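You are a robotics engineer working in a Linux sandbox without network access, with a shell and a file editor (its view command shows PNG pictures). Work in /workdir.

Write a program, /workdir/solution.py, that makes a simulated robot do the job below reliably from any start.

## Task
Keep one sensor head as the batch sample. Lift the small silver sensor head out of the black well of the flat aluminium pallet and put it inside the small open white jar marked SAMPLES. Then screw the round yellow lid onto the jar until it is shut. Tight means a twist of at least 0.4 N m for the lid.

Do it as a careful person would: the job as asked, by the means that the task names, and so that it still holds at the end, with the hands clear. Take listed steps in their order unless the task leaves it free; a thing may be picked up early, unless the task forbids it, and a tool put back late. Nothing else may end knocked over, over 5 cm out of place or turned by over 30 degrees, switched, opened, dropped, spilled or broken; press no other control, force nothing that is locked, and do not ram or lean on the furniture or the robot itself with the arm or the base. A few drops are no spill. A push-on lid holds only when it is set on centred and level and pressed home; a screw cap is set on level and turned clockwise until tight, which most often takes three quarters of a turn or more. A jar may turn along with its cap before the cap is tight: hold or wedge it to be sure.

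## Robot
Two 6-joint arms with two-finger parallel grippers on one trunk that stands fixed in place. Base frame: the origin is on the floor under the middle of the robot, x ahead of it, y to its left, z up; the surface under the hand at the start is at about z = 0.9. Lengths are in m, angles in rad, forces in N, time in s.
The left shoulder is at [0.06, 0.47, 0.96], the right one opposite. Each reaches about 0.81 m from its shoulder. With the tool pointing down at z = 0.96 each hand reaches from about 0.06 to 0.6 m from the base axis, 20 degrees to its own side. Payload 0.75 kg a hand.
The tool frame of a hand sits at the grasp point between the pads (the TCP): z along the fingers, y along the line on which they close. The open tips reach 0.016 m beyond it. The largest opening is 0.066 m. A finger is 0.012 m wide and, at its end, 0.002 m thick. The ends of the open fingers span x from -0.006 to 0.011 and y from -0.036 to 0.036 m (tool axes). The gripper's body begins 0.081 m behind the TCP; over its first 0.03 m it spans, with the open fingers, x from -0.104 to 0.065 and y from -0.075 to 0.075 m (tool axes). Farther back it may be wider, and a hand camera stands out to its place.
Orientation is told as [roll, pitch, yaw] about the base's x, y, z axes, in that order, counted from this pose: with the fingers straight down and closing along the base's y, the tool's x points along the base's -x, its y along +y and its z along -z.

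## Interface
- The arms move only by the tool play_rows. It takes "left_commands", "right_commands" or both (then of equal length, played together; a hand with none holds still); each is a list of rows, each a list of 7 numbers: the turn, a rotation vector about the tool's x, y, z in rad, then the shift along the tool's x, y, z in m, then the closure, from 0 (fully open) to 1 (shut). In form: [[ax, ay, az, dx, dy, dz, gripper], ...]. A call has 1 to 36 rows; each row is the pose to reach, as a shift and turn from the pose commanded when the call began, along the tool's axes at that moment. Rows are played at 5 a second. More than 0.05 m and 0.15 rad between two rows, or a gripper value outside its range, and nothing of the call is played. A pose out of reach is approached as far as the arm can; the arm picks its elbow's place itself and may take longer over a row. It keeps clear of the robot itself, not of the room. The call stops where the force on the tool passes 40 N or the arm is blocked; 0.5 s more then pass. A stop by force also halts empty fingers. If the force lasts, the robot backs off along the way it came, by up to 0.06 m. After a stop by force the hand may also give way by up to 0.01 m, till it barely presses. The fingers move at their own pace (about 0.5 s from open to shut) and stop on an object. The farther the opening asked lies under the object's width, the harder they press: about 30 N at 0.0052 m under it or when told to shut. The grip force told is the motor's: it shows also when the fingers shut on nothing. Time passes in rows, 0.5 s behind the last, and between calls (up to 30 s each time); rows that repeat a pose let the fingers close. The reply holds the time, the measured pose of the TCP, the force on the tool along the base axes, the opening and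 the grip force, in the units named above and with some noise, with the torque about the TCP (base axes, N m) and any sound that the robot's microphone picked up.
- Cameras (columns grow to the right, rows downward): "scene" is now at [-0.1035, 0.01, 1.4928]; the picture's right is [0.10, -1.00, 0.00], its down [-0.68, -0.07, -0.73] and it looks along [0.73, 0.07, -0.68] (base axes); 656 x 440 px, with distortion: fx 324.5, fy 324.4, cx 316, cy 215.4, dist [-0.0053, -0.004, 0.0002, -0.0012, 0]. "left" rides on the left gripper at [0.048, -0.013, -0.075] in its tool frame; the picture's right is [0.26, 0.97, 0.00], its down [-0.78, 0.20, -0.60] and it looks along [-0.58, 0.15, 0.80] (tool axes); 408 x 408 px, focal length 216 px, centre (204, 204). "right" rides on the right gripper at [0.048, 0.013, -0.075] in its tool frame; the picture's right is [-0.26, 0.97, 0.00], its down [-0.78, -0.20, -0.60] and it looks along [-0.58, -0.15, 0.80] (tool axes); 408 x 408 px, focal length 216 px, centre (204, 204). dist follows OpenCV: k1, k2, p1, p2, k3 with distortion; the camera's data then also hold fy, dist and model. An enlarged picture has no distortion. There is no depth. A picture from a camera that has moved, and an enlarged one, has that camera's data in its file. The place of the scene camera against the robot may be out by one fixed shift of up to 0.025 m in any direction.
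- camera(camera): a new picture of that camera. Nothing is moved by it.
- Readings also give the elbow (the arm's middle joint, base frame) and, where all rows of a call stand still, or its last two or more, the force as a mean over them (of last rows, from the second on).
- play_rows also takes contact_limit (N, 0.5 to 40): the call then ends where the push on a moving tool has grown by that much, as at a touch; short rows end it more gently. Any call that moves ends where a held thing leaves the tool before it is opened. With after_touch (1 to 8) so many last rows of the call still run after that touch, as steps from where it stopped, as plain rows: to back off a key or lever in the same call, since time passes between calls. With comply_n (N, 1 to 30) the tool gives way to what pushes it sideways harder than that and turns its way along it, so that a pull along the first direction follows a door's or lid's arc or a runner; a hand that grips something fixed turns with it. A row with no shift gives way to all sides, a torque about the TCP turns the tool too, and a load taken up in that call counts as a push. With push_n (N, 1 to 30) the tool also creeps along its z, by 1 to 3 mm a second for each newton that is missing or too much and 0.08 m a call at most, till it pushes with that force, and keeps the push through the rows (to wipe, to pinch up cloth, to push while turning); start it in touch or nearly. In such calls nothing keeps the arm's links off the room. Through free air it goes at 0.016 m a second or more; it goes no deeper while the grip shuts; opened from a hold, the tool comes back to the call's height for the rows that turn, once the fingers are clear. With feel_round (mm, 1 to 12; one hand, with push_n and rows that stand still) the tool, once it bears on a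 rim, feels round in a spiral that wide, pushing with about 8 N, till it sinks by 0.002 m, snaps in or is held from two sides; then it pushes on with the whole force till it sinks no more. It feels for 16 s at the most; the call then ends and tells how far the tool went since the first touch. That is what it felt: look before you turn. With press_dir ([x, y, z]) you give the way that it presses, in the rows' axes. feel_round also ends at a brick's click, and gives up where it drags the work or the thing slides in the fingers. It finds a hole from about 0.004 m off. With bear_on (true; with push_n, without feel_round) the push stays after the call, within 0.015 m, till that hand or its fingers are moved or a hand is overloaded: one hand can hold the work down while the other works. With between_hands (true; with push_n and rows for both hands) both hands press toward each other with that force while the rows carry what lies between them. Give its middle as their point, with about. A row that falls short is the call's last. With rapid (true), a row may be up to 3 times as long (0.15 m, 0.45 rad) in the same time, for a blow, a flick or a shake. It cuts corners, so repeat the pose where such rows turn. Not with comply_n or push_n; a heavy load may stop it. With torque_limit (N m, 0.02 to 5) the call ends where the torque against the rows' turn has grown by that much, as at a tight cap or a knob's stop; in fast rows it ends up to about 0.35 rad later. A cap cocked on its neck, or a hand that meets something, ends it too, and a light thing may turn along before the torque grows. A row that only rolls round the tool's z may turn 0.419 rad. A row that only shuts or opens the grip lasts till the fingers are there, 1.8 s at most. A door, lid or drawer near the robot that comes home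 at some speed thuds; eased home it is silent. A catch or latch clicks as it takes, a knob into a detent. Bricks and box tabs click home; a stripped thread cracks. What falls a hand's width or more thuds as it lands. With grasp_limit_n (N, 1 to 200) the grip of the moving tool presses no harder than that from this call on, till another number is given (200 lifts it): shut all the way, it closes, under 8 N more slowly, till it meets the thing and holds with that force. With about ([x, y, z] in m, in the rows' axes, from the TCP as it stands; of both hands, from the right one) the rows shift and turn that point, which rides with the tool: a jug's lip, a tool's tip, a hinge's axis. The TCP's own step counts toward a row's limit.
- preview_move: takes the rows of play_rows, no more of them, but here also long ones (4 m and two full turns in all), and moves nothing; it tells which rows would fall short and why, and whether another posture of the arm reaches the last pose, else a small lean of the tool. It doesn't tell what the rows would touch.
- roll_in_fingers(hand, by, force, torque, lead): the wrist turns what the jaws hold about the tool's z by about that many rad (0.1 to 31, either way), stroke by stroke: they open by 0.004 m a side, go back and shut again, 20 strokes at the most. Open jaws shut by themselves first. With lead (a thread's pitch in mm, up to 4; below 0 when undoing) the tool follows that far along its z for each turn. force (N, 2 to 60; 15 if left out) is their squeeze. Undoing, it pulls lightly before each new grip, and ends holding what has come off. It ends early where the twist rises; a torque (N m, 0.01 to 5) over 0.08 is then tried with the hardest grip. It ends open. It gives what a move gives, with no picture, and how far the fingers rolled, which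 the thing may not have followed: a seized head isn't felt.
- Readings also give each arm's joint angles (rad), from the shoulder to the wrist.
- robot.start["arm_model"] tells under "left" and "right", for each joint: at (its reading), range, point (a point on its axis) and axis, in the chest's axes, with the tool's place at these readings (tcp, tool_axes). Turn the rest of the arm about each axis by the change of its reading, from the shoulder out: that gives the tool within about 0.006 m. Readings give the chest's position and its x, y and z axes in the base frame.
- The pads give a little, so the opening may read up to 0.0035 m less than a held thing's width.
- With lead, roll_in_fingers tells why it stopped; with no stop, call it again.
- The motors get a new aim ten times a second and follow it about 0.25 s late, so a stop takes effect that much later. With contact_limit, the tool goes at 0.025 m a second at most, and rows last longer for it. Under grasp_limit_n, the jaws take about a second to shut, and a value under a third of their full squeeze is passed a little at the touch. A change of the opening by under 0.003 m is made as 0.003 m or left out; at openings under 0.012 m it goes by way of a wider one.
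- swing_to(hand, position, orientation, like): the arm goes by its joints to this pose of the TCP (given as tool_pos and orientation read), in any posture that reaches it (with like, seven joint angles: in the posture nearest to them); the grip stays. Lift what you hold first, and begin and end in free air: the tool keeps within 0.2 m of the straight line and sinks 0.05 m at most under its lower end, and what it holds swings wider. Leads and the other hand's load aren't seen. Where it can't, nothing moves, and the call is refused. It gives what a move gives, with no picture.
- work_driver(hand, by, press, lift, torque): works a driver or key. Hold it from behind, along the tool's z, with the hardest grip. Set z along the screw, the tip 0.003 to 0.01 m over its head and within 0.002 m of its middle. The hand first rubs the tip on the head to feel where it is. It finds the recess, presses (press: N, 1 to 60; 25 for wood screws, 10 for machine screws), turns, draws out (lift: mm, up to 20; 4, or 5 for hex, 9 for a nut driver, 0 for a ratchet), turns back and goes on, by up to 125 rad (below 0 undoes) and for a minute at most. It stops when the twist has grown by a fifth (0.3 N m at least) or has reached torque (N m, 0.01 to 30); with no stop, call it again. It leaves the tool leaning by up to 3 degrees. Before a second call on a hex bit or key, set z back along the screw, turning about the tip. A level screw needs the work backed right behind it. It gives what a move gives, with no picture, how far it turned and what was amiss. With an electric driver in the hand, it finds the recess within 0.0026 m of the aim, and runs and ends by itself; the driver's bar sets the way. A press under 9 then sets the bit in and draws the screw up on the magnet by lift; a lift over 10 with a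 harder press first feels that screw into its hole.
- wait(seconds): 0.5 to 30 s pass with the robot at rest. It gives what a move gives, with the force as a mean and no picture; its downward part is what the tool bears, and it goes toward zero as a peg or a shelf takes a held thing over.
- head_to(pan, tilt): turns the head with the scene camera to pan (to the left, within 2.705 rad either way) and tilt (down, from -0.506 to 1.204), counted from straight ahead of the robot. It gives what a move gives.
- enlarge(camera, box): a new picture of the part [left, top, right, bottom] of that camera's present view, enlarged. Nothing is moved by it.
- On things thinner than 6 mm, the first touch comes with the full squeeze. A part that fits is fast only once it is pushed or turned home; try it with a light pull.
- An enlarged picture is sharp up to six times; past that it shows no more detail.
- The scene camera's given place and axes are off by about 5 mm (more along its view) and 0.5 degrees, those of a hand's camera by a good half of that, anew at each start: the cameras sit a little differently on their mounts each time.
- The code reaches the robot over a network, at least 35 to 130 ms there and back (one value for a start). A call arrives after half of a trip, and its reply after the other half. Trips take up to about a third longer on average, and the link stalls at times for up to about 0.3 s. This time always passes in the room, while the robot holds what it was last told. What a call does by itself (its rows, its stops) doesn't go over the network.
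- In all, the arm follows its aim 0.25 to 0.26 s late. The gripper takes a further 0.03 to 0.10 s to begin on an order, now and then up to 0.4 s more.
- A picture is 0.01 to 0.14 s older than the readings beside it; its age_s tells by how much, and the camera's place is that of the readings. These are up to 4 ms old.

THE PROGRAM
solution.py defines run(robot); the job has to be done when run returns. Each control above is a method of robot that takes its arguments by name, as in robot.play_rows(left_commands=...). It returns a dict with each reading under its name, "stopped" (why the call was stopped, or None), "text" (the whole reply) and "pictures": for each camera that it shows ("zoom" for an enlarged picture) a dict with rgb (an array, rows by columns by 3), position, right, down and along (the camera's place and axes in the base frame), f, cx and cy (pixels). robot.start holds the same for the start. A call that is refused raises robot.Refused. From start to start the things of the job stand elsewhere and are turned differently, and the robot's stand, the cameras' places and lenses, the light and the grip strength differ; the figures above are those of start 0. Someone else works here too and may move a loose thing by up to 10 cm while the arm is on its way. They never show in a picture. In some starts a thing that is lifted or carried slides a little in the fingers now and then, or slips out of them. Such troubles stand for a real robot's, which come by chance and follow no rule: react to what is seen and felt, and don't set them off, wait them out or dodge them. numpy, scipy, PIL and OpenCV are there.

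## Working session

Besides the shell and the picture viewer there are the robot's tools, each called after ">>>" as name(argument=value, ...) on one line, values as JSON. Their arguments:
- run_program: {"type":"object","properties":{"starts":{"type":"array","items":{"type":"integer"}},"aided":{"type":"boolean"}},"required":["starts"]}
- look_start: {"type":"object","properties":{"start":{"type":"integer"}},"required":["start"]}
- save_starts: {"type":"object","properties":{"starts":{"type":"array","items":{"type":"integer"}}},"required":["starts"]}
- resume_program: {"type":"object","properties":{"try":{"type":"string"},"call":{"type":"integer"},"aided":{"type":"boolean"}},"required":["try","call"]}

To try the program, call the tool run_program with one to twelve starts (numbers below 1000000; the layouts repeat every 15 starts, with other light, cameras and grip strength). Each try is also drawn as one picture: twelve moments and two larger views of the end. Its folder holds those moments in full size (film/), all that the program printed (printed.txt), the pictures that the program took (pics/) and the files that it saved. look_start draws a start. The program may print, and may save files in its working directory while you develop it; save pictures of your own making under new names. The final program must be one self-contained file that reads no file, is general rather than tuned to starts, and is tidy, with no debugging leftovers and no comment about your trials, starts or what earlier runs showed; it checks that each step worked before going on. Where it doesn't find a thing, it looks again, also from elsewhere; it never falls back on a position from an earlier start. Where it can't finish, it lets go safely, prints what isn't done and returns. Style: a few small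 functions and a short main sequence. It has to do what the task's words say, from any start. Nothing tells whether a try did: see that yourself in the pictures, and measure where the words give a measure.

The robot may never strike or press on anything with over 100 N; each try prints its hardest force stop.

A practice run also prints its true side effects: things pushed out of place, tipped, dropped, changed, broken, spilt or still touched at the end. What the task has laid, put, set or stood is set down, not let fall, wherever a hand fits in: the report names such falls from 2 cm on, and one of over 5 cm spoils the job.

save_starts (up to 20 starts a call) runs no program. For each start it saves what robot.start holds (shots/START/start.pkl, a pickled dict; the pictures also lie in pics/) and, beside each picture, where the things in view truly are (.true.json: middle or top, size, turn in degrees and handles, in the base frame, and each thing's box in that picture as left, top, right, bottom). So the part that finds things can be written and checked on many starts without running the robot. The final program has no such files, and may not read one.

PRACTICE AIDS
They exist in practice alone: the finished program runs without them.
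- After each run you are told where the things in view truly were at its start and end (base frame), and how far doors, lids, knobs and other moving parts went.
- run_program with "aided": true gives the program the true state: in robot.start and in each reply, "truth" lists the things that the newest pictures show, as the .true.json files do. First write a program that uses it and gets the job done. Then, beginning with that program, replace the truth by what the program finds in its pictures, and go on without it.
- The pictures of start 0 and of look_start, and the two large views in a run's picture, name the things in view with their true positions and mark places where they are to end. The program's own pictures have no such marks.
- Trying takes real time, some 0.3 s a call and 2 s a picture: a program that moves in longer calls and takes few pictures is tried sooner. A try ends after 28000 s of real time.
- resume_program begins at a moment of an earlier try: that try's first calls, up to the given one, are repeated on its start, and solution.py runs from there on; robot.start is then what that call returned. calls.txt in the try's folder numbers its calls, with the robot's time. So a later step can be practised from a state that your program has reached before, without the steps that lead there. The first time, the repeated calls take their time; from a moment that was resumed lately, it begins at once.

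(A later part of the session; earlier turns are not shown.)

```bash
cd /workdir; ls; ls dev; ls runs | tail -20; wc -l dev/*.py; cat dev/p0_head.py dev/dbg.py dev/mk.sh dev/sum.sh dev/show.sh dev/ks.py
```

```text
dev
pics
runs
shots
solution.py
start0
an1.py
an2.py
an3.py
an4.py
an5.py
an6.py
an7.py
an8.py
an9.py
base.py
common.py
dbg.py
dsheet.py
ks.py
mk.sh
p0_head.py
p1_vision.py
p2_motion.py
p3_task.py
sheet.py
show.sh
sum.sh
x1.py
x2.py
006_start13
006_start14
006_start2
006_start4
006_start6
006_start9
007_start4
008_start2
009_start2
010_start2
011_start2
012_start7
013_start7
014_start7
015_start7
016_start7
017_start16
017_start20
017_start3
017_start6
   10 dev/an1.py
   32 dev/an2.py
   10 dev/an3.py
   13 dev/an4.py
   56 dev/an5.py
   31 dev/an6.py
   25 dev/an7.py
   10 dev/an8.py
    9 dev/an9.py
   98 dev/base.py
   11 dev/common.py
   32 dev/dbg.py
   15 dev/dsheet.py
    5 dev/ks.py
   37 dev/p0_head.py
  268 dev/p1_vision.py
  222 dev/p2_motion.py
  324 dev/p3_task.py
   15 dev/sheet.py
   67 dev/x1.py
   15 dev/x2.py
 1305 total
import cv2
import numpy as np
from scipy.ndimage import map_coordinates
from scipy.optimize import least_squares
from scipy.spatial.transform import Rotation

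# Sizes of the parts (m).
LID_R, LID_H = 0.0217, 0.012
MOUTH_R, NECK_R, RING_R, JAR_R, JAR_H = 0.0165, 0.0192, 0.022, 0.026, 0.048
RING_DROP, RING_EDGE_DROP = 0.0115, 0.0128
HEAD_SIZE = np.array([0.021, 0.013, 0.010])
WELL_H, SHUT_H = 0.016, 0.052
TABLE, FRONT, TILT = 0.9, 0.34, 0.49
FINGERTIP_PINCH, AXIS_PINCH = np.array([0.003, 0, 0.012]), np.array([0.0005, 0, 0.012])
OPENING = 0.066
WRIST, STRETCH = 0.2, 0.57
FINGER = np.array([[0.011, -0.002, 0.018], [-0.004, -0.002, 0.018], [0.011, 0.005, 0.018], [-0.03, -0.002, -0.06], [0.032, 0.05, -0.055], [-0.03, 0.05, -0.06]])
CAMERA_AXES = ("right", "down", "along")
PARKED = {"left": [0.28, 0.36, 1.13], "right": [0.28, -0.38, 1.13]}
JOINTS = [0, 1, 3, 4, 5, 6]
LEAD_LIMITS = np.array([[-15, -110, -30, -15, -20, -15], [15, 20, 20, 15, 15, 15]]) / 1000
UP = np.array([0.0, 0.0, 1.0])
DOWN_POSE = np.diag([-1.0, 1.0, -1.0])


def unit(v):
    return v / np.linalg.norm(v, axis=-1, keepdims=True)


def rot(vector):
    return Rotation.from_rotvec(vector).as_matrix()


def rotvec(matrix):
    return Rotation.from_matrix(matrix).as_rotvec()


import pickle
DEBUG = True
import builtins
_out = open('dbg.txt', 'w', buffering=1)
def print(*a, **k): builtins.print(*a, **k, file=_out)
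np.set_printoptions(precision=4, suppress=True, linewidth=200)
class Log:
    def __init__(self, robot):
        self.robot = robot; self.start = robot.start; self.Refused = robot.Refused; self.log = [('start', {}, robot.start)]
        self.T = {}; self.note(robot.start)
    def note(self, r):
        for t in r.get('truth') or []: self.T[t['name']] = t
    def __getattr__(self, name):
        def call(**kw):
            r = getattr(self.robot, name)(**kw)
            self.log.append((name, kw, r)); self.note(r)
            return r
        return call
    def save(self):
        pickle.dump(self.log, open('log.pkl', 'wb'))
    def tell(self, *names):
        for n in names:
            if n in self.T: print('   TRUE', n, {k: v for k, v in self.T[n].items() if k not in ('name', 'size', 'box')})
KEPT = []
def keep(tag, pic, **extra):
    KEPT.append((tag, pic, extra))
def run(robot):
    robot = Log(robot)
    try:
        main(robot)
    finally:
        robot.save(); pickle.dump(KEPT, open('data.pkl', 'wb'))
#!/bin/bash
cd /workdir/dev; cat p0_head.py dbg.py p1_vision.py p2_motion.py "$@" > ../solution.py; python -c "import ast;ast.parse(open('/workdir/solution.py').read())"
#!/bin/bash
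# sum.sh NNN : brief account of each try of a run
for d in /workdir/runs/$1_*; do echo "--- $(basename $d)"; grep -E '^(TROUBLE|Not done|shift|overreach|sunk|twist final|camera shift|==)' $d/dbg.txt | sed 's/  */ /g; s/\[ /[/g; s/ \]/]/g; s/\([0-9]\.[0-9]\{4\}\)[0-9]*/\1/g' | cut -c1-200 | paste -sd'|' ; tail -4 $d/printed.txt 2>/dev/null | cut -c1-200; done
#!/bin/bash
# show.sh run [grep -v pattern]
cat /workdir/$1/dbg.txt | sed 's/  */ /g; s/\[ /[/g; s/ \]/]/g' | cut -c1-170
import sys,pickle; sys.path.insert(0,'/workdir/dev')
from dsheet import tile
d=pickle.load(open(sys.argv[1]+'/data.pkl','rb'))
d=[(f'{i} {x[0]}',x[1]['rgb']) for i,x in enumerate(d) if len(sys.argv)<5 or x[0] in sys.argv[4:] or str(i) in sys.argv[4:]]
tile([x[1] for x in d],[x[0] for x in d],int(sys.argv[2]),int(sys.argv[3]))
```

```bash
cd /workdir; cat dev/p1_vision.py
```

```text
def project(pic, points):
    d = np.asarray(points) - pic["position"]
    depth = np.maximum(d @ pic["along"], 1e-3)
    return np.stack([pic["cx"] + pic["f"] * (d @ pic["right"]) / depth,
                     pic["cy"] + pic["f"] * (d @ pic["down"]) / depth], -1)


def sample(image, uv):
    return map_coordinates(image, [uv[..., 1] - 0.5, uv[..., 0] - 0.5], order=1, mode="nearest")


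def in_view(pic, uv, margin=2):
    return ((uv > margin) & (uv < np.array(pic["rgb"].shape[1::-1]) - margin)).all(-1)


def brightness(pic, blur=1.0):
    """Log brightness, so that contrasts don't depend on the light."""
    return cv2.GaussianBlur(np.log(pic["rgb"].astype(np.float32).mean(2) + 10), (0, 0), blur)


def yellowness(pic, blur=1.0, relative=True):
    rgb = cv2.GaussianBlur(pic["rgb"].astype(np.float32), (0, 0), blur)
    level = np.minimum(rgb[..., 0], rgb[..., 1])
    return (level - rgb[..., 2]) / (rgb[..., 0] + 25 if relative else 150)


def edge_normals(pic, points, tangents):
    uv = project(pic, points)
    t = unit(project(pic, points + 1e-4 * tangents) - uv)
    return uv, np.stack([t[..., 1], -t[..., 0]], -1)


def find_edges(pic, image, points, tangents, reach, least):
    """For each model point, the steepest rise of the image across the model's edge."""
    uv, normal = edge_normals(pic, points, tangents)
    span = max(2.0, reach * pic["f"] / np.mean((points - pic["position"]) @ pic["along"]))
    steps = np.arange(-span - 1.5, span + 1.5, 0.25)
    profile = sample(image, uv[:, None] + steps[:, None] * normal[:, None])
    rise = profile[:, 12:] - profile[:, :-12]
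    best = rise.argmax(1)
    found = uv + steps[best + 6, None] * normal
    good = (rise.max(1) > least) & (best > 0) & (best < rise.shape[1] - 1) & in_view(pic, found)
    return found, normal, good


def fit_edges(edges, x, spread, reaches):
    """Fit the parameters x so that the model's edges lie on those of the pictures.

    edges: (picture, image, least rise, model), where model(x) gives points, tangents and which are visible.
    Returns x and, for each edge, the share of its points that lie on an edge of the picture."""
    prior = x = np.array(x, float)
    for reach in reaches:
        seen = []
        for pic, image, least, model in edges:
            points, tangents, visible = model(x)
            found, normal, good = find_edges(pic, image, points, tangents, reach, least)
            scale = np.mean((points - pic["position"]) @ pic["along"]) / pic["f"]
            seen.append((pic, model, found, normal * scale, good & visible))

        def misses(x):
            return [((project(pic, model(x)[0]) - found) * normal).sum(1)[good] for pic, model, found, normal, good in seen]

        x = least_squares(lambda x: np.concatenate([m / (0.2 * reach) for m in misses(x)] + [0.3 * (x - prior) / spread]),
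                          x, loss="cauchy", x_scale=spread, max_nfev=25).x
    return x, [np.sum(np.abs(m) < 0.5 * reaches[-1]) / len(s[4]) for m, s in zip(misses(x), seen)]


def axis_of(x):
    return unit(np.array([x[3], x[4], 1.0]))


def circle(centre, axis, radius, n=90):
    """Points and tangents of a circle; seen from above, its edge normals point inward."""
    u = unit(np.cross([0, 1, 0], axis))
    angle = np.linspace(0, 2 * np.pi, n, endpoint=False)[:, None]
    out = np.cos(angle) * u + np.sin(angle) * np.cross(axis, u)
    return centre + radius * out, np.cross(axis, out)


def hidden_by(eye, points, centre, axis, radius):
    """Which points lie behind this disc?"""
    rays = points - eye
    cut = eye + rays * (((centre - eye) @ axis) / (rays @ axis))[:, None]
    return np.linalg.norm(cut - centre, axis=1) < radius


def fit_lid(pic, top, tilt=0.1):
    """Centre of the lid's top and its axis, or None."""
    def rim(x):
        return *circle(x[:3], axis_of(x), LID_R), True

    edges = [(pic, yellowness(pic, relative=False), 0.05, rim)]
    x, (share,) = fit_edges(edges, [*top, 0, 0], [0.02, 0.02, 0.02, tilt, tilt], (0.004, 0.002, 0.001, 0.0005))
    return (x[:3], axis_of(x)) if share > 0.6 else None


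def fit_held_lid(pic, top, axis=UP, height=LID_H):
    """The same for a lid in the air, by its outline: the far half of its top and the near half of its foot."""
    def half(drop, side):
        def model(x):
            points, tangents = circle(x[:3] - drop * axis_of(x), axis_of(x), LID_R)
            toward = unit(np.cross(axis_of(x), np.cross(pic["position"] - x[:3], axis_of(x))))
            return points, tangents, side * np.cross(tangents, axis_of(x)) @ toward > (0.6 if drop else 0.1)
        return model

    yellow = yellowness(pic, relative=False)
    edges = [(pic, yellow, 0.08, half(0, -1)), (pic, yellow, 0.08, half(height, 1))]
    x, shares = fit_edges(edges, [*top, *axis[:2] / axis[2]], [0.01, 0.01, 0.01, 0.1, 0.1], (0.004, 0.002, 0.001, 0.0005))
    if DEBUG: print('held shares', shares)
    return (x[:3], axis_of(x)) if shares[0] > 0.3 and shares[1] > 0.15 else None


def fit_jar(pic, mouth, partly=False, lid=None):
    """Centre of the jar's mouth and its axis, or None. partly: it is half hidden, perhaps by a lid (top, axis)."""
    eye = pic["position"]

    def edge(radius, drop, sign):
        def model(x):
            points, tangents = circle(x[:3] - drop * axis_of(x), axis_of(x), radius)
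            visible = ~hidden_by(eye, points, x[:3], axis_of(x), NECK_R + 0.0005) if drop else np.ones(len(points), bool)
            for depth in (0, LID_H) if lid else ():
                visible &= ~hidden_by(eye, points, lid[0] - depth * lid[1], lid[1], LID_R + 0.0015)
            return points, sign * tangents, visible
        return model

    yellow, bright = yellowness(pic), brightness(pic)
    white = np.percentile(sample(bright, project(pic, circle(mouth, UP, 0.018)[0])), 85)
    edges = [(pic, np.exp(2 * np.minimum(bright - white, 0.15)), 0.05, edge(MOUTH_R, 0, -1)),
             (pic, yellow, 0.08, edge(NECK_R, RING_DROP, -1)),
             (pic, yellow, 0.08, edge(RING_R, RING_EDGE_DROP, 1))]
    spread = [0.005, 0.005, 0.001, 1e-4, 1e-4] if partly else [0.02, 0.02, 0.02, 0.1, 0.1]
    x, shares = fit_edges(edges, [*mouth, 0, 0], spread, (0.0025, 0.0015, 0.0008, 0.0005))
    if DEBUG: print('jar shares', np.round(shares, 2))
    return (x[:3], axis_of(x)) if (shares[2] > 0.15 if partly else shares[0] > 0.6) else None


def fit_shut_jar(pic, top):
    """The same for a lid on the jar, whose yellow ring lies just under it."""
    return fit_held_lid(pic, top, height=SHUT_H - JAR_H + RING_EDGE_DROP)


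def spot_tilted_lid(pic, top, axis):
    """Top of the lid on the tilted jar, at the given height, by the outline of its yellow; or None."""
    rim, out = circle(top, axis, LID_R, 36)[0], circle(0 * UP, axis, 0.0025, 36)[0]
    near = unit(out) @ unit(np.cross(axis, np.cross(pic["position"] - top, axis)))
    drop = np.where(near > 0, SHUT_H - JAR_H + RING_EDGE_DROP, 0)[:, None] * axis
    across = out - 0.0025 * np.sign(near)[:, None] * axis * np.abs(near)[:, None]
    grid = np.mgrid[-0.03:0.03:0.001, -0.03:0.03:0.001, 0:1].reshape(3, -1).T
    yellow = np.clip(yellowness(pic) / 0.4, 0, 1)
    inside, outside = (sample(yellow, project(pic, rim - drop + side * across + grid[:, None])) for side in (-0.5, 0.5))
    score = (inside - outside).mean(1) + sample(yellow, project(pic, (rim + top) / 2 + grid[:, None])).mean(1)
    if DEBUG: print('tilted score', score.max(), grid[score.argmax()])
    return top + grid[score.argmax()] if score.max() > 0.9 else None


def finger_outline(side, width):
    """The outline of a fingertip in the tool's frame, as the hand camera sees it."""
    corners = np.array([[-0.0039, 0, 0.004], [-0.0016, 0, 0.016], [0.0085, 0, 0.016],
                        [0.0085, 0.0016, 0.016], [0.0105, 0.0083, 0.004]])
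    corners = (corners + [0, width / 2, 0]) * [1, side, 1]
    steps = np.diff(corners, axis=0)
    points = corners[:-1, None] + np.linspace(0.15, 0.85, 12)[:, None] * steps[:, None]
    return points.reshape(-1, 3), side * np.repeat(unit(steps), 12, 0)


def fit_camera_shift(pics, width):
    """How far the hand camera sits from its stated place, from a picture of each fingertip (tool frame)."""
    grid = np.mgrid[-0.009:0.009:0.0004, -0.009:0.009:0.0004, 0:1].reshape(3, -1).T
    edges, shifts = [], []
    for side, pic in zip((-1, 1), pics):
        image, (points, tangents) = brightness(pic), finger_outline(side, width)
        uv, normal = edge_normals(pic, points + grid[:, None], tangents)
        score = np.clip(sample(image, uv + 5 * normal) - sample(image, uv - 5 * normal), -0.25, 0.25).mean(1)
        shifts.append(grid[score.argmax()])
        edges.append((pic, image, 0.06, lambda x, p=points, t=tangents: (p + x, t, True)))
    sight = np.array([0.0035, 0, 0.016]) - pics[0]["position"]
    x, shares = fit_edges(edges, np.mean(shifts, 0) - sight * (shifts[1][1] - shifts[0][1]) / width, [0.01] * 3, (0.0012, 0.0006))
    return -x if min(shares) > 0.7 and np.linalg.norm(x) < 0.014 else None


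def top_view(pic, image, centre, half, step):
    """The image laid out on the level plane through centre, with the grid of places that it covers."""
    ticks = np.arange(-half, half, step)
    grid = centre + np.stack(np.broadcast_arrays(ticks[:, None], ticks[None], 0.0), -1)
    uv = project(pic, grid)
    view = sample(image, uv)
    view[~in_view(pic, uv, 0)] = np.median(view)
    return view, grid


def ring_mean(view, inner, outer, step, part=None):
    """Mean of the view over a ring round each place; part: over that sixth of the ring alone."""
    n = int(outer / step) + 1
    i, j = np.mgrid[-n:n + 1, -n:n + 1] * step
    kernel = np.clip((np.hypot(i, j) - inner) / step + 0.5, 0, 1) * np.clip((outer - np.hypot(i, j)) / step + 0.5, 0, 1)
    if part is not None:
        kernel *= np.cos(np.arctan2(j, i) - part * np.pi / 3) > 0.86
    return cv2.filter2D(view, -1, (kernel / kernel.sum()).astype(np.float32))


def best_place(pic, near, half, scorer, heights):
    """The best-scoring place round near, tried at several heights. Returns the score and the place."""
    found = []
    for height in heights:
        score, grid = scorer(near + height * UP, half)
        i = np.unravel_index(score.argmax(), score.shape)
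        found.append((score[i], grid[i]))
    return max(found, key=lambda f: f[0])


def spot_lid(pic, near, half, heights=(0,), step=0.001):
    """Top of the lid: a yellow disc with no yellow round it."""
    yellow = np.clip(yellowness(pic) / 0.5, 0, 1) * np.clip(yellowness(pic, relative=False) / 0.5, 0, 1)

    def scorer(centre, half):
        view, grid = top_view(pic, yellow, centre, half + 0.03, step)
        inside = np.min([ring_mean(view, 0, 0.020, step, k) for k in range(6)], 0)
        return inside - 0.5 * ring_mean(view, 0.0225, 0.027, step) - ring_mean(view, 0.034, 0.04, step), grid

    score, place = best_place(pic, near, half, scorer, heights)
    if DEBUG: print('lid score',score)
    return place if score > 0.55 else None


def spot_jar(pic, near, half, heights=(0,), step=0.001):
    """Mouth of the jar: a bright rim round a darker hole, with a yellow ring below it."""
    bright, yellow = brightness(pic, 0.5), np.clip(yellowness(pic, 0.5) / 0.4, 0, 1)

    def scorer(centre, half):
        view, grid = top_view(pic, bright, centre, half + 0.03, step)
        rim = [ring_mean(view, 0.017, 0.019, step, k) - ring_mean(view, 0.011, 0.015, step, k) for k in range(6)]
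        below = top_view(pic, yellow, centre - RING_DROP * UP, half + 0.03, step)[0]
        ring = ring_mean(below, 0.019, 0.022, step) - ring_mean(below, 0.025, 0.03, step) - ring_mean(below, 0, 0.015, step)
        return np.clip(np.clip(rim, -0.4, 0.4).mean(0), 0, None) / 0.4 * np.clip(ring / 0.3, 0, 1), grid

    score, place = best_place(pic, near, half, scorer, heights)
    if DEBUG: print('jar score',score)
    return place if score > 0.3 else None


def spot_head(pic, near, half, heights=(0,), step=0.001):
    """Top of the sensor head: a small bright thing with the black well all round it."""
    bright = brightness(pic, 0.5)

    def scorer(centre, half):
        view, grid = top_view(pic, bright, centre, half + 0.02, step)
        around = np.sort([ring_mean(view, 0.015, 0.02, step, k) for k in range(6)], 0)[-2:].mean(0)
        return ring_mean(view, 0, 0.007, step) - around, grid

    score, place = best_place(pic, near, half, scorer, heights)
    if DEBUG: print('head score',score)
    return place if score > 0.35 else None


def outline_head(pic, top, step=0.0002):
    """Centre of the sensor head's top and the direction of its length, or None."""
    view, grid = top_view(pic, brightness(pic), top, 0.022, step)
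    level = cv2.threshold((view * 40).astype(np.uint8), 0, 1, cv2.THRESH_OTSU)[1]
    level = cv2.morphologyEx(level, cv2.MORPH_CLOSE, np.ones((7, 7), np.uint8))
    for contour in cv2.findContours(level, cv2.RETR_EXTERNAL, cv2.CHAIN_APPROX_NONE)[0]:
        corners = cv2.boxPoints(cv2.minAreaRect(contour))[:, ::-1] * step + grid[0, 0, :2]
        short, long = sorted([corners[1] - corners[0], corners[2] - corners[1]], key=np.linalg.norm)
        if DEBUG and np.linalg.norm(long)>0.01: print(np.linalg.norm(long)*1000,np.linalg.norm(short)*1000)
        if 0.017 < np.linalg.norm(long) < 0.028 and 0.009 < np.linalg.norm(short) < 0.019:
            return np.array([*corners.mean(0), top[2]]), unit(np.array([*long, 0.0]))
    return None
```

```bash
cd /workdir; cat dev/p2_motion.py
```

```text
class Trouble(Exception):
    """A step hasn't worked; it may be tried again."""


def check(condition, complaint):
    if not condition:
        raise Trouble(complaint)


def attitude(yaw, lean=0.0):
    """Tool axes with the tool's -x toward yaw and the fingers leaning from plumb toward its +x."""
    return rot(yaw * UP) @ DOWN_POSE @ rot([0, lean, 0])


class Arm:
    """One arm and its camera. Poses are levelled by what the camera has seen; moves allow for the joints' friction."""

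    def __init__(self, robot, name):
        self.robot, self.name, self.reply = robot, name, robot.start
        model, chest = robot.start["arm_model"][name], np.array(robot.start["chest axes"])
        origin = np.array(robot.start["chest position"])
        self.zero, self.range = np.array(model["at"])[JOINTS], np.array(model["range"])[JOINTS]
        self.pivots = np.array(model["point"])[JOINTS] @ chest + origin
        self.axes = unit(np.array(model["axis"])[JOINTS] @ chest)
        self.tool = np.array(model["tcp"]) @ chest + origin, rot(rotvec((np.array(model["tool_axes"]) @ chest).T))
        self.shoulder, self.aim = self.pivots[1], self.zero
        self.lead = np.array([[-4, -50, -6, -4, -4, -4], [4, 5, 6, 4, 4, 4]]) / 1000
        self.skew, self.table, self.closure, self.calibrated = np.eye(3), TABLE, 0.0, False
        self.mount, self.taken = in_frame(robot.start["pictures"][name], self.place, self.facing), None
        self.swing(np.array(PARKED[name]), DOWN_POSE)

    def __getitem__(self, reading):
        return np.array(self.reply[f"{self.name}_{reading}"])

    @property
    def place(self):
        return self["tool_pos"]

    @property
    def facing(self):
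        return self.skew.T @ Rotation.from_euler("xyz", self["orientation"]).as_matrix() @ DOWN_POSE

    @property
    def joints(self):
        return self.inverse(self.place, self.facing, self["joint angles"][JOINTS])

    @property
    def twist(self):
        """The clockwise torque that the wrist puts on what it holds."""
        return -self["moment"] @ self.skew @ self.facing[:, 2]

    @property
    def holding(self):
        return self.closure == 1 and self["width"] > 0.006

    def forward(self, joints):
        turn, shift, axes, pivots = np.eye(3), np.zeros(3), [], []
        for axis, pivot, step in zip(self.axes, self.pivots, rot(self.axes * (joints - self.zero)[:, None])):
            axes.append(turn @ axis)
            pivots.append(turn @ pivot + shift)
            shift, turn = shift + turn @ (pivot - step @ pivot), turn @ step
        place = turn @ self.tool[0] + shift
        return place, turn @ self.tool[1], np.hstack([np.cross(axes, place - np.array(pivots)), axes]).T

    def inverse(self, place, facing, joints):
        for _ in range(40):
            here, turn, jacobian = self.forward(joints)
            miss = np.r_[place - here, rotvec(self.skew @ facing @ turn.T)]
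            if np.abs(miss).max() < 1e-5:
                break
            step = np.linalg.solve(jacobian.T @ jacobian + 1e-5 * np.eye(6), jacobian.T @ miss)
            joints = joints + step * min(1, 0.3 / np.abs(step).max())
        return joints

    def overreach(self, place, facing):
        """How far this pose lies beyond the reach in which the arm can be steered well, measured level."""
        wrist = place - WRIST * self.skew @ facing[:, 2] - self.shoulder
        return np.linalg.norm(wrist[..., :2], axis=-1) - np.sqrt(STRETCH ** 2 - wrist[..., 2] ** 2)

    def within_reach(self, place, facing):
        outward = unit((place - WRIST * self.skew @ facing[:, 2] - self.shoulder) * [1, 1, 0])
        return place - max(0, self.overreach(place, facing) - 0.015) * outward

    def heading(self, place):
        """The direction from the shoulder to this place."""
        return np.arctan2(*(place - self.shoulder)[1::-1])

    def play(self, aims, hold=0, **options):
        """Send the joints through these aims, as rows of the tool."""
        path = [self.aim]
        for aim in aims:
            (p0, r0, _), (p1, r1, _) = self.forward(path[-1]), self.forward(aim)
            count = 1 + int(max(np.linalg.norm(p1 - p0) / 0.045, np.linalg.norm(rotvec(r0.T @ r1)) / 0.135))
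            path += list(np.linspace(path[-1], aim, count + 1)[1:])
        path = path[1:] + path[-1:] * hold
        for first in range(0, len(path), 36):
            origin, axes, _ = self.forward(self.aim)
            poses = [self.forward(aim) for aim in path[first:first + 36]]
            rows = [np.r_[rotvec(axes.T @ turn), axes.T @ (place - origin), self.closure].tolist() for place, turn, _ in poses]
            self.reply = self.robot.play_rows(**{self.name + "_commands": rows}, **options)
            self.aim = self.joints if self.reply["stopped"] else path[first:first + 36][-1]
            check(not self.reply["stopped"], self.reply["stopped"])

    def move(self, place, facing, step=0.03, free=True):
        """Go along a straight line. Each joint's aim leads it by what its friction has been seen to need."""
        here, joints, place = self.place, self.joints, self.within_reach(place, facing)
        start, goal = joints, self.inverse(place, facing, joints)
        goal[5] = np.clip((goal[5] + np.pi) % (2 * np.pi) - np.pi, -3, 3)
        count = 1 + int(max(np.linalg.norm(place - here) / step, np.abs(goal - start).max() / 0.11))
        lead, since, way, aims = self.aim - joints, joints, np.zeros(6), []
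        for part in np.arange(1, count + 1) / count:
            between = start + part * (goal - start)
            ahead = self.inverse(here + part * (place - here), self.skew.T @ self.forward(between)[1], between)
            moving = np.abs(ahead - since) > 0.0012
            way, since = np.where(moving, np.sign(ahead - since), way), np.where(moving, ahead, since)
            needed = np.select([way < 0, way > 0], self.lead, lead)
            aims += [joints + needed] * int(np.abs(needed - lead).max() > 0.02) + [ahead + needed]
            joints, lead = ahead, needed
        self.play(aims, hold=1)
        if free:
            self.lead = np.clip(np.where([way < 0, way > 0], self.aim - self.joints, self.lead), *LEAD_LIMITS)
        if DEBUG: print(f"  mv {self.name[0]} t={self.reply['t']:.0f} to {np.round(place,4)} err {np.round(1000*(self.place-place),1)} rot {np.round(1000*rotvec(self.facing@facing.T))} way {way.astype(int)} lead {np.round(1000*(self.aim-self.joints)).astype(int)} el {self.joints[2]:.2f} Fz {self['force'][2]} w {self['width']}")

    def settle(self, place, facing, within=0.001, **options):
        """Move, then take out what the readings show to be left over."""
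        place = self.within_reach(place, facing)
        for _ in range(4):
            self.move(place, facing, **options)
            if np.linalg.norm((self.place - place) * [1, 1, 0.5]) < within and np.linalg.norm(rotvec(self.facing @ facing.T)) < 12 * within:
                break

    def travel(self, place, facing):
        """Move in free air, first rising till what the hand holds would pass over the jar."""
        if self.place[2] < self.table + 0.08:
            self.move(np.r_[self.place[:2], self.table + 0.09], self.facing, step=0.012)
        self.move(place, facing)

    def lower(self, place, facing, give=0.003):
        """Go down to place in short steps. Stops, and tells so, when the tool stays behind by more than give."""
        for height in np.linspace(self.place[2], place[2], 2 + int(abs(self.place[2] - place[2]) / 0.003))[1:]:
            self.move(np.r_[place[:2], height], facing, free=False)
            if self.place[2] - height > give:
                return True
        return False

    def roll(self, angle, **options):
        """Turn the last joint alone; clockwise from behind is positive."""
        self.play([self.aim - [0, 0, 0, 0, 0, angle]], hold=1, **options)

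    def swing(self, place, facing):
        orientation = Rotation.from_matrix(self.skew @ facing @ DOWN_POSE).as_euler("xyz")
        self.reply = self.robot.swing_to(hand=self.name, position=list(map(float, place)), orientation=orientation.tolist())
        self.aim = self.inverse(place, facing, self.joints)

    def grip(self, width, **options):
        self.closure = float(np.clip(1 - width / OPENING, 0, 1))
        self.play([self.aim], hold=2, **options)
        return float(self["width"])

    def seize(self, thing, width):
        self.taken = self.place, self.facing
        if abs(self.grip(0) + 0.0015 - width) > 0.004:
            self.grip(min(width + 0.02, OPENING))
            raise Trouble(f"the fingers have missed the {thing}")

    def set_down(self, place, facing):
        """Lower what the hand holds till it stands, with the tool at about this place; let go and rise clear."""
        if self.holding:
            self.settle(place + 0.004 * UP, facing, within=0.003, step=0.01)
            self.lower(place - 0.004 * UP, facing, give=0.002)
        self.grip(min(self["width"] + 0.025, OPENING) if self.holding else OPENING)
        self.move(self.place + 0.05 * UP, facing, step=0.012)

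    def put_back(self):
        self.travel(self.taken[0] + 0.08 * UP, self.taken[1])
        self.set_down(*self.taken)

    def mounted(self, pic):
        """The picture with its camera where it truly is against the fingers and the vertical."""
        return dict(pic, position=self.place + self.facing @ self.mount["position"],
                    **{axis: pic[axis] @ self.skew for axis in CAMERA_AXES})

    def look(self):
        """A whole picture, with the fingers painted out."""
        pic = self.mounted(self.robot.camera(camera=self.name)["pictures"][self.name])
        pic["rgb"] = pic["rgb"].copy()
        for side in (-1, 1):
            corners = (FINGER + [0, self["width"] / 2, 0]) * [1, side, 1]
            cv2.fillConvexPoly(pic["rgb"], cv2.convexHull(project(self.mount, corners).astype(np.int32)), (255, 255, 255))
        if DEBUG: keep('look', pic)
        return pic

    def zoom(self, point, radius):
        """An enlarged picture of what lies round this point."""
        pic = self.mounted(enlarge(self.robot, self.name, self.mount, (point - self.place) @ self.facing, radius))
        if DEBUG: keep('zoom', pic, near=point, place=self.place, facing=self.facing, width=self['width'], arm=self.name, truth=dict(self.robot.T))
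        return pic

    def level(self, axis):
        """Take this axis, of a thing that stands on the table, to be the true vertical."""
        self.skew = self.skew @ rot(np.cross(UP, axis))

    def calibrate(self):
        """Find the camera's place on its mount from the open fingertips, which need a light ground behind them."""
        tips = [self.zoom(self.place + self.facing @ [0, side * 0.034, 0.014], 0.015) for side in (-1, 1)]
        shift = fit_camera_shift([in_frame(pic, self.place, self.facing) for pic in tips], self["width"])
        if DEBUG: print('camera shift', shift)
        if shift is not None:
            self.mount["position"], self.calibrated = self.mount["position"] + shift, True


def in_frame(pic, origin, axes):
    return dict(pic, position=(pic["position"] - origin) @ axes, **{axis: pic[axis] @ axes for axis in CAMERA_AXES})


def enlarge(robot, camera, pic, point, radius):
    size = np.array(pic["rgb"].shape[1::-1])
    half = int(np.clip(radius * pic["f"] / np.linalg.norm(point - pic["position"]), 34, size.min() // 2))
    u, v = np.clip(project(pic, point), half, size - half).astype(int).tolist()
    return robot.enlarge(camera=camera, box=[u - half, v - half, u + half, v + half])["pictures"]["zoom"]
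```

```bash
cd /workdir; cat dev/p3_task.py
```

```text
# For each thing: how to spot it, how to fit it, how wide a view it needs and how high its top is over the table.
THINGS = {"lid": (spot_lid, fit_lid, 0.035, LID_H),
          "jar": (spot_jar, fit_jar, 0.04, JAR_H),
          "shut jar": (spot_lid, fit_shut_jar, 0.035, SHUT_H),
          "sensor head": (spot_head, outline_head, 0.03, WELL_H + HEAD_SIZE[2])}


class Cell:
    """The two arms, where the things were last seen, and which steps are done."""

    def __init__(self, robot):
        self.robot, self.left, self.right = robot, Arm(robot, "left"), Arm(robot, "right")
        self.tops, self.done, self.pallet, self.jar_moved = {}, set(), None, np.zeros(3)

    def park(self, arm):
        """Out of the way; a hand that holds something waits over where it took it."""
        place, facing = (arm.taken[0] + 0.08 * UP, arm.taken[1]) if arm.holding else (np.array(PARKED[arm.name]), DOWN_POSE)
        if np.linalg.norm(arm.place - place) > 0.03:
            arm.travel(place, facing)

    def survey(self, thing):
        """Look for the thing with the head's camera."""
        spot, _, _, height = THINGS[thing]
        self.park(self.left)
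        self.park(self.right)
        self.robot.head_to(pan=0, tilt=0.85)
        scene = self.robot.camera(camera="scene")["pictures"]["scene"]
        for y in (-0.13, 0.13) if thing == "sensor head" else (0.13, -0.13):
            middle = np.array([0.42, y, TABLE + height])
            pic = enlarge(self.robot, "scene", scene, middle, 0.22)
            if DEBUG: keep('scene', pic)
            top = spot(pic, middle, 0.17)
            if top is not None:
                if DEBUG: print('survey', thing, top)
                return top
        raise Trouble(f"the {thing} can't be found")

    def where(self, thing):
        if thing not in self.tops:
            self.tops[thing] = self.survey(thing)
        return self.tops[thing]

    def sight(self, arm, thing, search=False):
        """The middle of the thing's top and its axis by this arm's camera, or None."""
        spot, fit, radius, height = THINGS[thing]
        near = np.r_[self.tops[thing][:2], arm.table + height]
        if search:
            near = spot(arm.look(), near, 0.12, (0,) if thing == "sensor head" else (-0.02, -0.01, 0, 0.01, 0.02))
        found = None if near is None else fit(arm.zoom(near, radius), near)
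        if found is None:
            return None if search else self.sight(arm, thing, search=True)
        top, axis = found
        if thing in ("lid", "jar"):
            arm.level(axis)
            top = arm.place + rot(np.cross(axis, UP)) @ (top - arm.place)
            arm.table = top[2] - height
        self.tops[thing] = top
        if DEBUG: print('sight', arm.name, thing, top, 'axis', axis, 'rel', top - arm.place)
        return top, axis

    def visit(self, arm, thing, facing):
        """Bring the arm near the thing and find it, looking from several places if need be."""
        hover = self.where(thing) - facing @ [0.035, 0, 0.1]
        self.park(self.left if arm is self.right else self.right)
        for step in ([0, 0, 0], [0.05, 0, 0.01], [0, -0.06, 0.01], [-0.05, 0, 0.01], [0, 0.06, 0.01]):
            arm.travel(hover + step, facing)
            if not arm.calibrated:
                arm.calibrate()
            found = arm.calibrated and self.sight(arm, thing, search=True)
            if found:
                return found
        del self.tops[thing]
        raise Trouble(f"the {thing} isn't where it was")

    def follow(self, arm, thing):
        """A new look at the thing, which should still be about where it was."""
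        before, found = self.tops[thing], self.sight(arm, thing)
        check(found and np.linalg.norm((found[0] - before)[:2]) < 0.015, f"the {thing} has been moved")
        return found[0]

    def close_in(self, arm, thing, facing, pinch):
        """Bring this point of the tool just over the thing, looking again on the way down."""
        top = self.tops[thing]
        for gap in (0.04, 0.014, 0.014, 0.014):
            arm.settle(top + gap * UP - facing @ pinch, facing, within=gap / 12, step=0.015)
            before, top = top, self.follow(arm, thing)
            if gap < 0.02 and np.linalg.norm((top - before)[:2]) < 0.002:
                break
        return top

    def take(self, arm, thing, facing, pinch, depth, width):
        """Shut the fingers on the thing, this deep under its top."""
        top = self.close_in(arm, thing, facing, pinch)
        arm.settle(top - depth * UP - facing @ pinch, facing, within=0.0012, step=0.008)
        arm.seize(thing, width)
        return top


def leaning(arm, place, lean):
    """A hand that leans back toward its shoulder with its camera on top, clear of the last joint's stop."""
    return attitude(arm.heading(place) + np.pi + (0.35 if arm.name == "right" else -0.35), lean)


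def free_spot(cell, thing):
    """The nearest place, with a free way to it, at which the hands can work on the thing."""
    top = cell.tops[thing]
    spots = top + np.mgrid[-0.2:0.2:0.005, -0.2:0.2:0.005, 0:1].reshape(3, -1).T
    others = [(cell.pallet, 0.16)] + [(cell.tops[name], 0.08) for name in ("lid", "jar") if name != thing and name in cell.tops]
    room = np.min([np.linalg.norm((np.linspace(top, spots, 12) - middle)[..., :2], axis=-1) - radius for middle, radius in others], 0)
    faults = [-room[-1], -room.min(0) - 0.015, min(top[0], FRONT) - spots[:, 0],
              cell.left.overreach(spots + 0.02 * UP, DOWN_POSE) + 0.025]
    if thing == "jar":
        faults.append(cell.right.overreach(spots, leaning(cell.right, top, 0.6)) + 0.01)
    return spots[np.argmin(np.linalg.norm(spots - top, axis=1) + 10 * np.maximum(faults, 0).sum(0))]


def shift(cell, thing, way):
    """Carry a thing low over the table, with whichever hand reaches both ends better."""
    ends = cell.tops[thing] + np.array([0 * way, way])
    arm = min((cell.left, cell.right), key=lambda arm: arm.overreach(ends, leaning(arm, ends[0], 0.6)).max())
    facing = leaning(arm, ends[0], 0.6)
    depth, width = (0.005, 2 * LID_R) if thing == "lid" else (THINGS[thing][3] - 0.015, 2 * JAR_R)
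    arm.grip(OPENING)
    cell.visit(arm, thing, facing)
    check(np.linalg.norm((cell.tops[thing] - ends[0])[:2]) < 0.035, f"the {thing} has been moved")
    cell.take(arm, thing, facing, FINGERTIP_PINCH, depth, width)
    start = arm.place
    if DEBUG: print('shift', thing, way, arm.name)
    try:
        arm.move(start + 0.008 * UP, facing, step=0.008)
        arm.settle(start + way + 0.008 * UP, facing, within=0.004, step=0.015)
    finally:
        way = (arm.place - start) * [1, 1, 0]
        cell.tops[thing], cell.jar_moved = cell.tops[thing] + way, cell.jar_moved + way * (thing != "lid")
        arm.set_down(start + way, facing)


def fetch(cell, arm, thing, facing, height):
    """Find the thing, and shift it if the arm can't work at this height over it."""
    arm.grip(OPENING)
    top, _ = cell.visit(arm, thing, facing)
    if DEBUG: print('overreach', arm.name, thing, arm.overreach(top + height * UP, facing))
    if arm.overreach(top + height * UP, facing) > 0:
        shift(cell, thing, free_spot(cell, thing) - top)


def take_head(cell):
    arm = cell.right
    cell.where("lid")
    cell.pallet = cell.where("sensor head") if cell.pallet is None else cell.pallet
    fetch(cell, arm, "jar", leaning(arm, cell.where("jar"), 0.65), 0)
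    top, length = cell.visit(arm, "sensor head", leaning(arm, cell.where("sensor head"), 0.5))
    length = length * np.sign(length @ (arm.shoulder - top))
    facing = attitude(np.arctan2(length[1], length[0]), 0.5)
    arm.grip(0.036)
    top = cell.close_in(arm, "sensor head", facing, FINGERTIP_PINCH)
    arm.settle(top + 0.001 * UP - facing @ FINGERTIP_PINCH, facing, within=0.0015, step=0.005)
    arm.lower(top - 0.009 * UP - facing @ FINGERTIP_PINCH, facing, give=0.0015)
    arm.seize("sensor head", HEAD_SIZE[1])


def bag_head(cell):
    arm = cell.right
    if not arm.holding:
        take_head(cell)
    mouth, _ = cell.visit(arm, "jar", leaning(arm, cell.where("jar"), 0.5))
    facing = leaning(arm, mouth, 0.5 if arm.overreach(mouth, leaning(arm, mouth, 0.5)) < 0 else 0.68)
    if arm.overreach(mouth, facing) > 0.01:
        arm.put_back()
        raise Trouble("the jar is out of reach")
    arm.settle(mouth - facing @ [0.035, 0, 0.055], facing, within=0.003, step=0.01)
    mouth = cell.follow(arm, "jar")
    arm.settle(mouth + 0.014 * UP - facing @ FINGERTIP_PINCH, facing, within=0.0015, step=0.01)
    seen = fit_jar(arm.zoom(mouth, 0.04), mouth, partly=True)
    if DEBUG: print('partly', seen, mouth)
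    arm.settle(mouth - 0.004 * UP - facing @ FINGERTIP_PINCH, facing, within=0.0015, step=0.005)
    if DEBUG: arm.zoom(mouth, 0.04); cell.robot.tell('sensor head', 'sample jar')
    arm.grip(arm["width"] + 0.005)
    arm.move(arm.place + 0.04 * UP, facing, step=0.01)
    arm.grip(OPENING)
    cell.follow(arm, "jar")
    if DEBUG: cell.robot.tell('sensor head', 'sample jar')


def take_lid(cell):
    arm = cell.left
    fetch(cell, arm, "jar", attitude(arm.heading(cell.where("jar")) + 2.8), 0.02)
    heading, away = arm.heading(cell.where("lid")), cell.where("lid") - cell.where("jar")
    facing = attitude(heading + (np.arctan2(away[1], away[0]) - heading + 0.3) % np.pi - 0.3)
    fetch(cell, arm, "lid", facing, 0.01)
    cell.visit(arm, "lid", facing)
    cell.take(arm, "lid", facing, AXIS_PINCH, 0.0045, 2 * LID_R)


def held_lid(arm):
    """The middle of the held lid's foot, in the tool's frame."""
    near = arm.place + arm.facing @ [0, 0, 0.007]
    found = fit_held_lid(arm.zoom(near, 0.035), near, -arm.facing[:, 2])
    check(found, "the lid has slid in the fingers")
    if DEBUG: print('held', (found[0] - arm.place) @ arm.facing, found[1] @ arm.facing)
    return (found[0] - LID_H * found[1] - arm.place) @ arm.facing


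def start_lid(cell):
    arm = cell.left
    if not arm.holding:
        take_lid(cell)
    facing = attitude(arm.heading(cell.where("jar")) + 2.8)
    mouth, _ = cell.visit(arm, "jar", facing)
    if arm.overreach(mouth + 0.02 * UP, facing) > 0.01:
        arm.put_back()
        raise Trouble("the jar is out of reach")
    arm.settle(mouth - facing @ [0.035, 0, 0.05], facing, within=0.003, step=0.01)
    mouth, foot = cell.follow(arm, "jar"), held_lid(arm)
    for gap in (0.012, 0.005, 0.004, 0.004, 0.004):
        arm.settle(mouth + gap * UP - facing @ foot, facing, within=0.0008 + (gap > 0.01) * 0.001, step=0.01)
        lid = arm.place + arm.facing @ (foot - [0, 0, LID_H]), -arm.facing[:, 2]
        seen = fit_jar(arm.zoom(mouth, 0.04), mouth, partly=True, lid=lid)
        check(seen, "the jar has been moved")
        mouth = seen[0]
        if DEBUG: print('off', lid[0] - mouth)
        if gap < 0.01 and np.linalg.norm((lid[0] - mouth)[:2]) < 0.0009:
            break
    arm.lower(mouth - 0.013 * UP - facing @ foot, facing, give=0.008)
    sunk = mouth[2] - (arm.place + arm.facing @ foot)[2]
    if DEBUG: print('sunk', sunk); arm.look(); cell.robot.tell('lid', 'sample jar')
    check(sunk > 0.004, "the lid doesn't go onto the neck")
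    arm.roll(3.2)
    arm.move(arm.place + 0.001 * UP, arm.facing, free=False)
    arm.grip(OPENING)
    cell.tops["shut jar"] = np.r_[arm.place[:2], arm.table + SHUT_H]
    arm.move(arm.place + 0.035 * UP, arm.facing, step=0.01)
    if DEBUG: arm.look(); cell.robot.tell('lid', 'sample jar')


def hold_tilted_jar(arm, top, axis, facing):
    """Take the body of the jar, which the other hand holds by its lid."""
    arm.grip(OPENING)
    for back in (0.12, 0.07, 0.045):
        arm.settle(top - 0.038 * axis - back * facing[:, 2], facing, within=back / 20)
        if back < 0.1:
            top = spot_tilted_lid(arm.zoom(top - 0.01 * axis, 0.055), top, axis)
            check(top is not None, "the tilted jar can't be seen")
    arm.settle(top - 0.038 * axis - facing @ [0.003, 0, 0.008], facing, within=0.002, step=0.01)
    arm.seize("jar", 2 * JAR_R)


def turn_tight(arm):
    """Turn the lid in short strokes, taking a new grip between them, till the wrist feels it tight."""
    turned = 0.2
    for _ in range(80):
        step = 0.14 if arm.twist < 0.12 else 0.07
        arm.roll(step)
        turned += step
        if DEBUG: print('twist %.2f %.2f' % (turned, arm.twist))
        if arm.twist > 0.46:
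            arm.roll(0.08)
            if DEBUG: print('twist final %.2f' % arm.twist)
            arm.roll(-0.04)
            return
        if turned > 0.9 and arm.twist < 0.2:
            arm.grip(0.054)
            arm.roll(-turned)
            arm.seize("lid", 2 * LID_R)
            turned = 0
    raise Trouble("the lid doesn't get tight")


def tighten_lid(cell):
    """The hands don't both fit round the upright jar, so one tilts it by the lid for the other to hold."""
    left, right = cell.left, cell.right
    facing = leaning(right, cell.where("shut jar"), 0.7)
    toward = unit(facing[:, 2] * [1, 1, 0])
    upright, tilt = attitude(np.arctan2(-toward[1], -toward[0]) + 0.3), rot(TILT * np.cross(UP, toward))
    left.grip(OPENING)
    cell.visit(left, "shut jar", upright)
    top = cell.take(left, "shut jar", upright, AXIS_PINCH, 0.004, 2 * LID_R)
    start, axis = left.place, tilt @ UP
    tilted = top - SHUT_H * UP + (JAR_R * np.sin(TILT) + 0.002) * UP + SHUT_H * axis
    try:
        left.move(start + 0.004 * UP, upright, step=0.005)
        left.settle(tilted + tilt @ (start - top), tilt @ upright, within=0.002)
        hold_tilted_jar(right, tilted + (right.table - left.table) * UP, axis, facing)
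        if DEBUG: right.look(); cell.robot.tell('lid', 'sample jar')
        turn_tight(left)
        if DEBUG: right.look(); cell.robot.tell('lid', 'sample jar')
    finally:
        if np.linalg.norm(right.place - tilted) < 0.1:
            right.grip(OPENING)
            right.move(right.place - 0.08 * facing[:, 2], facing, step=0.015)
        cell.park(right)
        left.set_down(start, tilt.T @ left.facing)


def return_jar(cell):
    """See that the jar stands upright, and put it back if it has been shifted far."""
    if np.linalg.norm(cell.jar_moved) > 0.03:
        shift(cell, "shut jar", -cell.jar_moved)


STEPS = {bag_head: "the sensor head isn't in the jar", start_lid: "the lid isn't on the jar",
         tighten_lid: "the lid isn't tight", return_jar: "the jar isn't back in its place"}


def main(robot):
    cell = Cell(robot)
    for _ in range(6):
        try:
            for step in [step for step in STEPS if step not in cell.done]:
                if DEBUG: print('==', step.__name__, len(robot.log) - 1)
                step(cell)
                cell.done.add(step)
            break
        except (Trouble, robot.Refused) as trouble:
            print("TROUBLE:", trouble)
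            if DEBUG: cell.left.look(); cell.right.look(); keep('scene', robot.camera(camera='scene')['pictures']['scene']); robot.tell('lid', 'sample jar', 'sensor head')
    for arm in (cell.left, cell.right):
        if arm.holding:
            arm.put_back()
        cell.park(arm)
    if DEBUG: keep('scene', robot.camera(camera='scene')['pictures']['scene']); print('END'); robot.tell('lid', 'sample jar', 'sensor head')
    for step in STEPS:
        if step not in cell.done:
            print("Not done:", STEPS[step])
```

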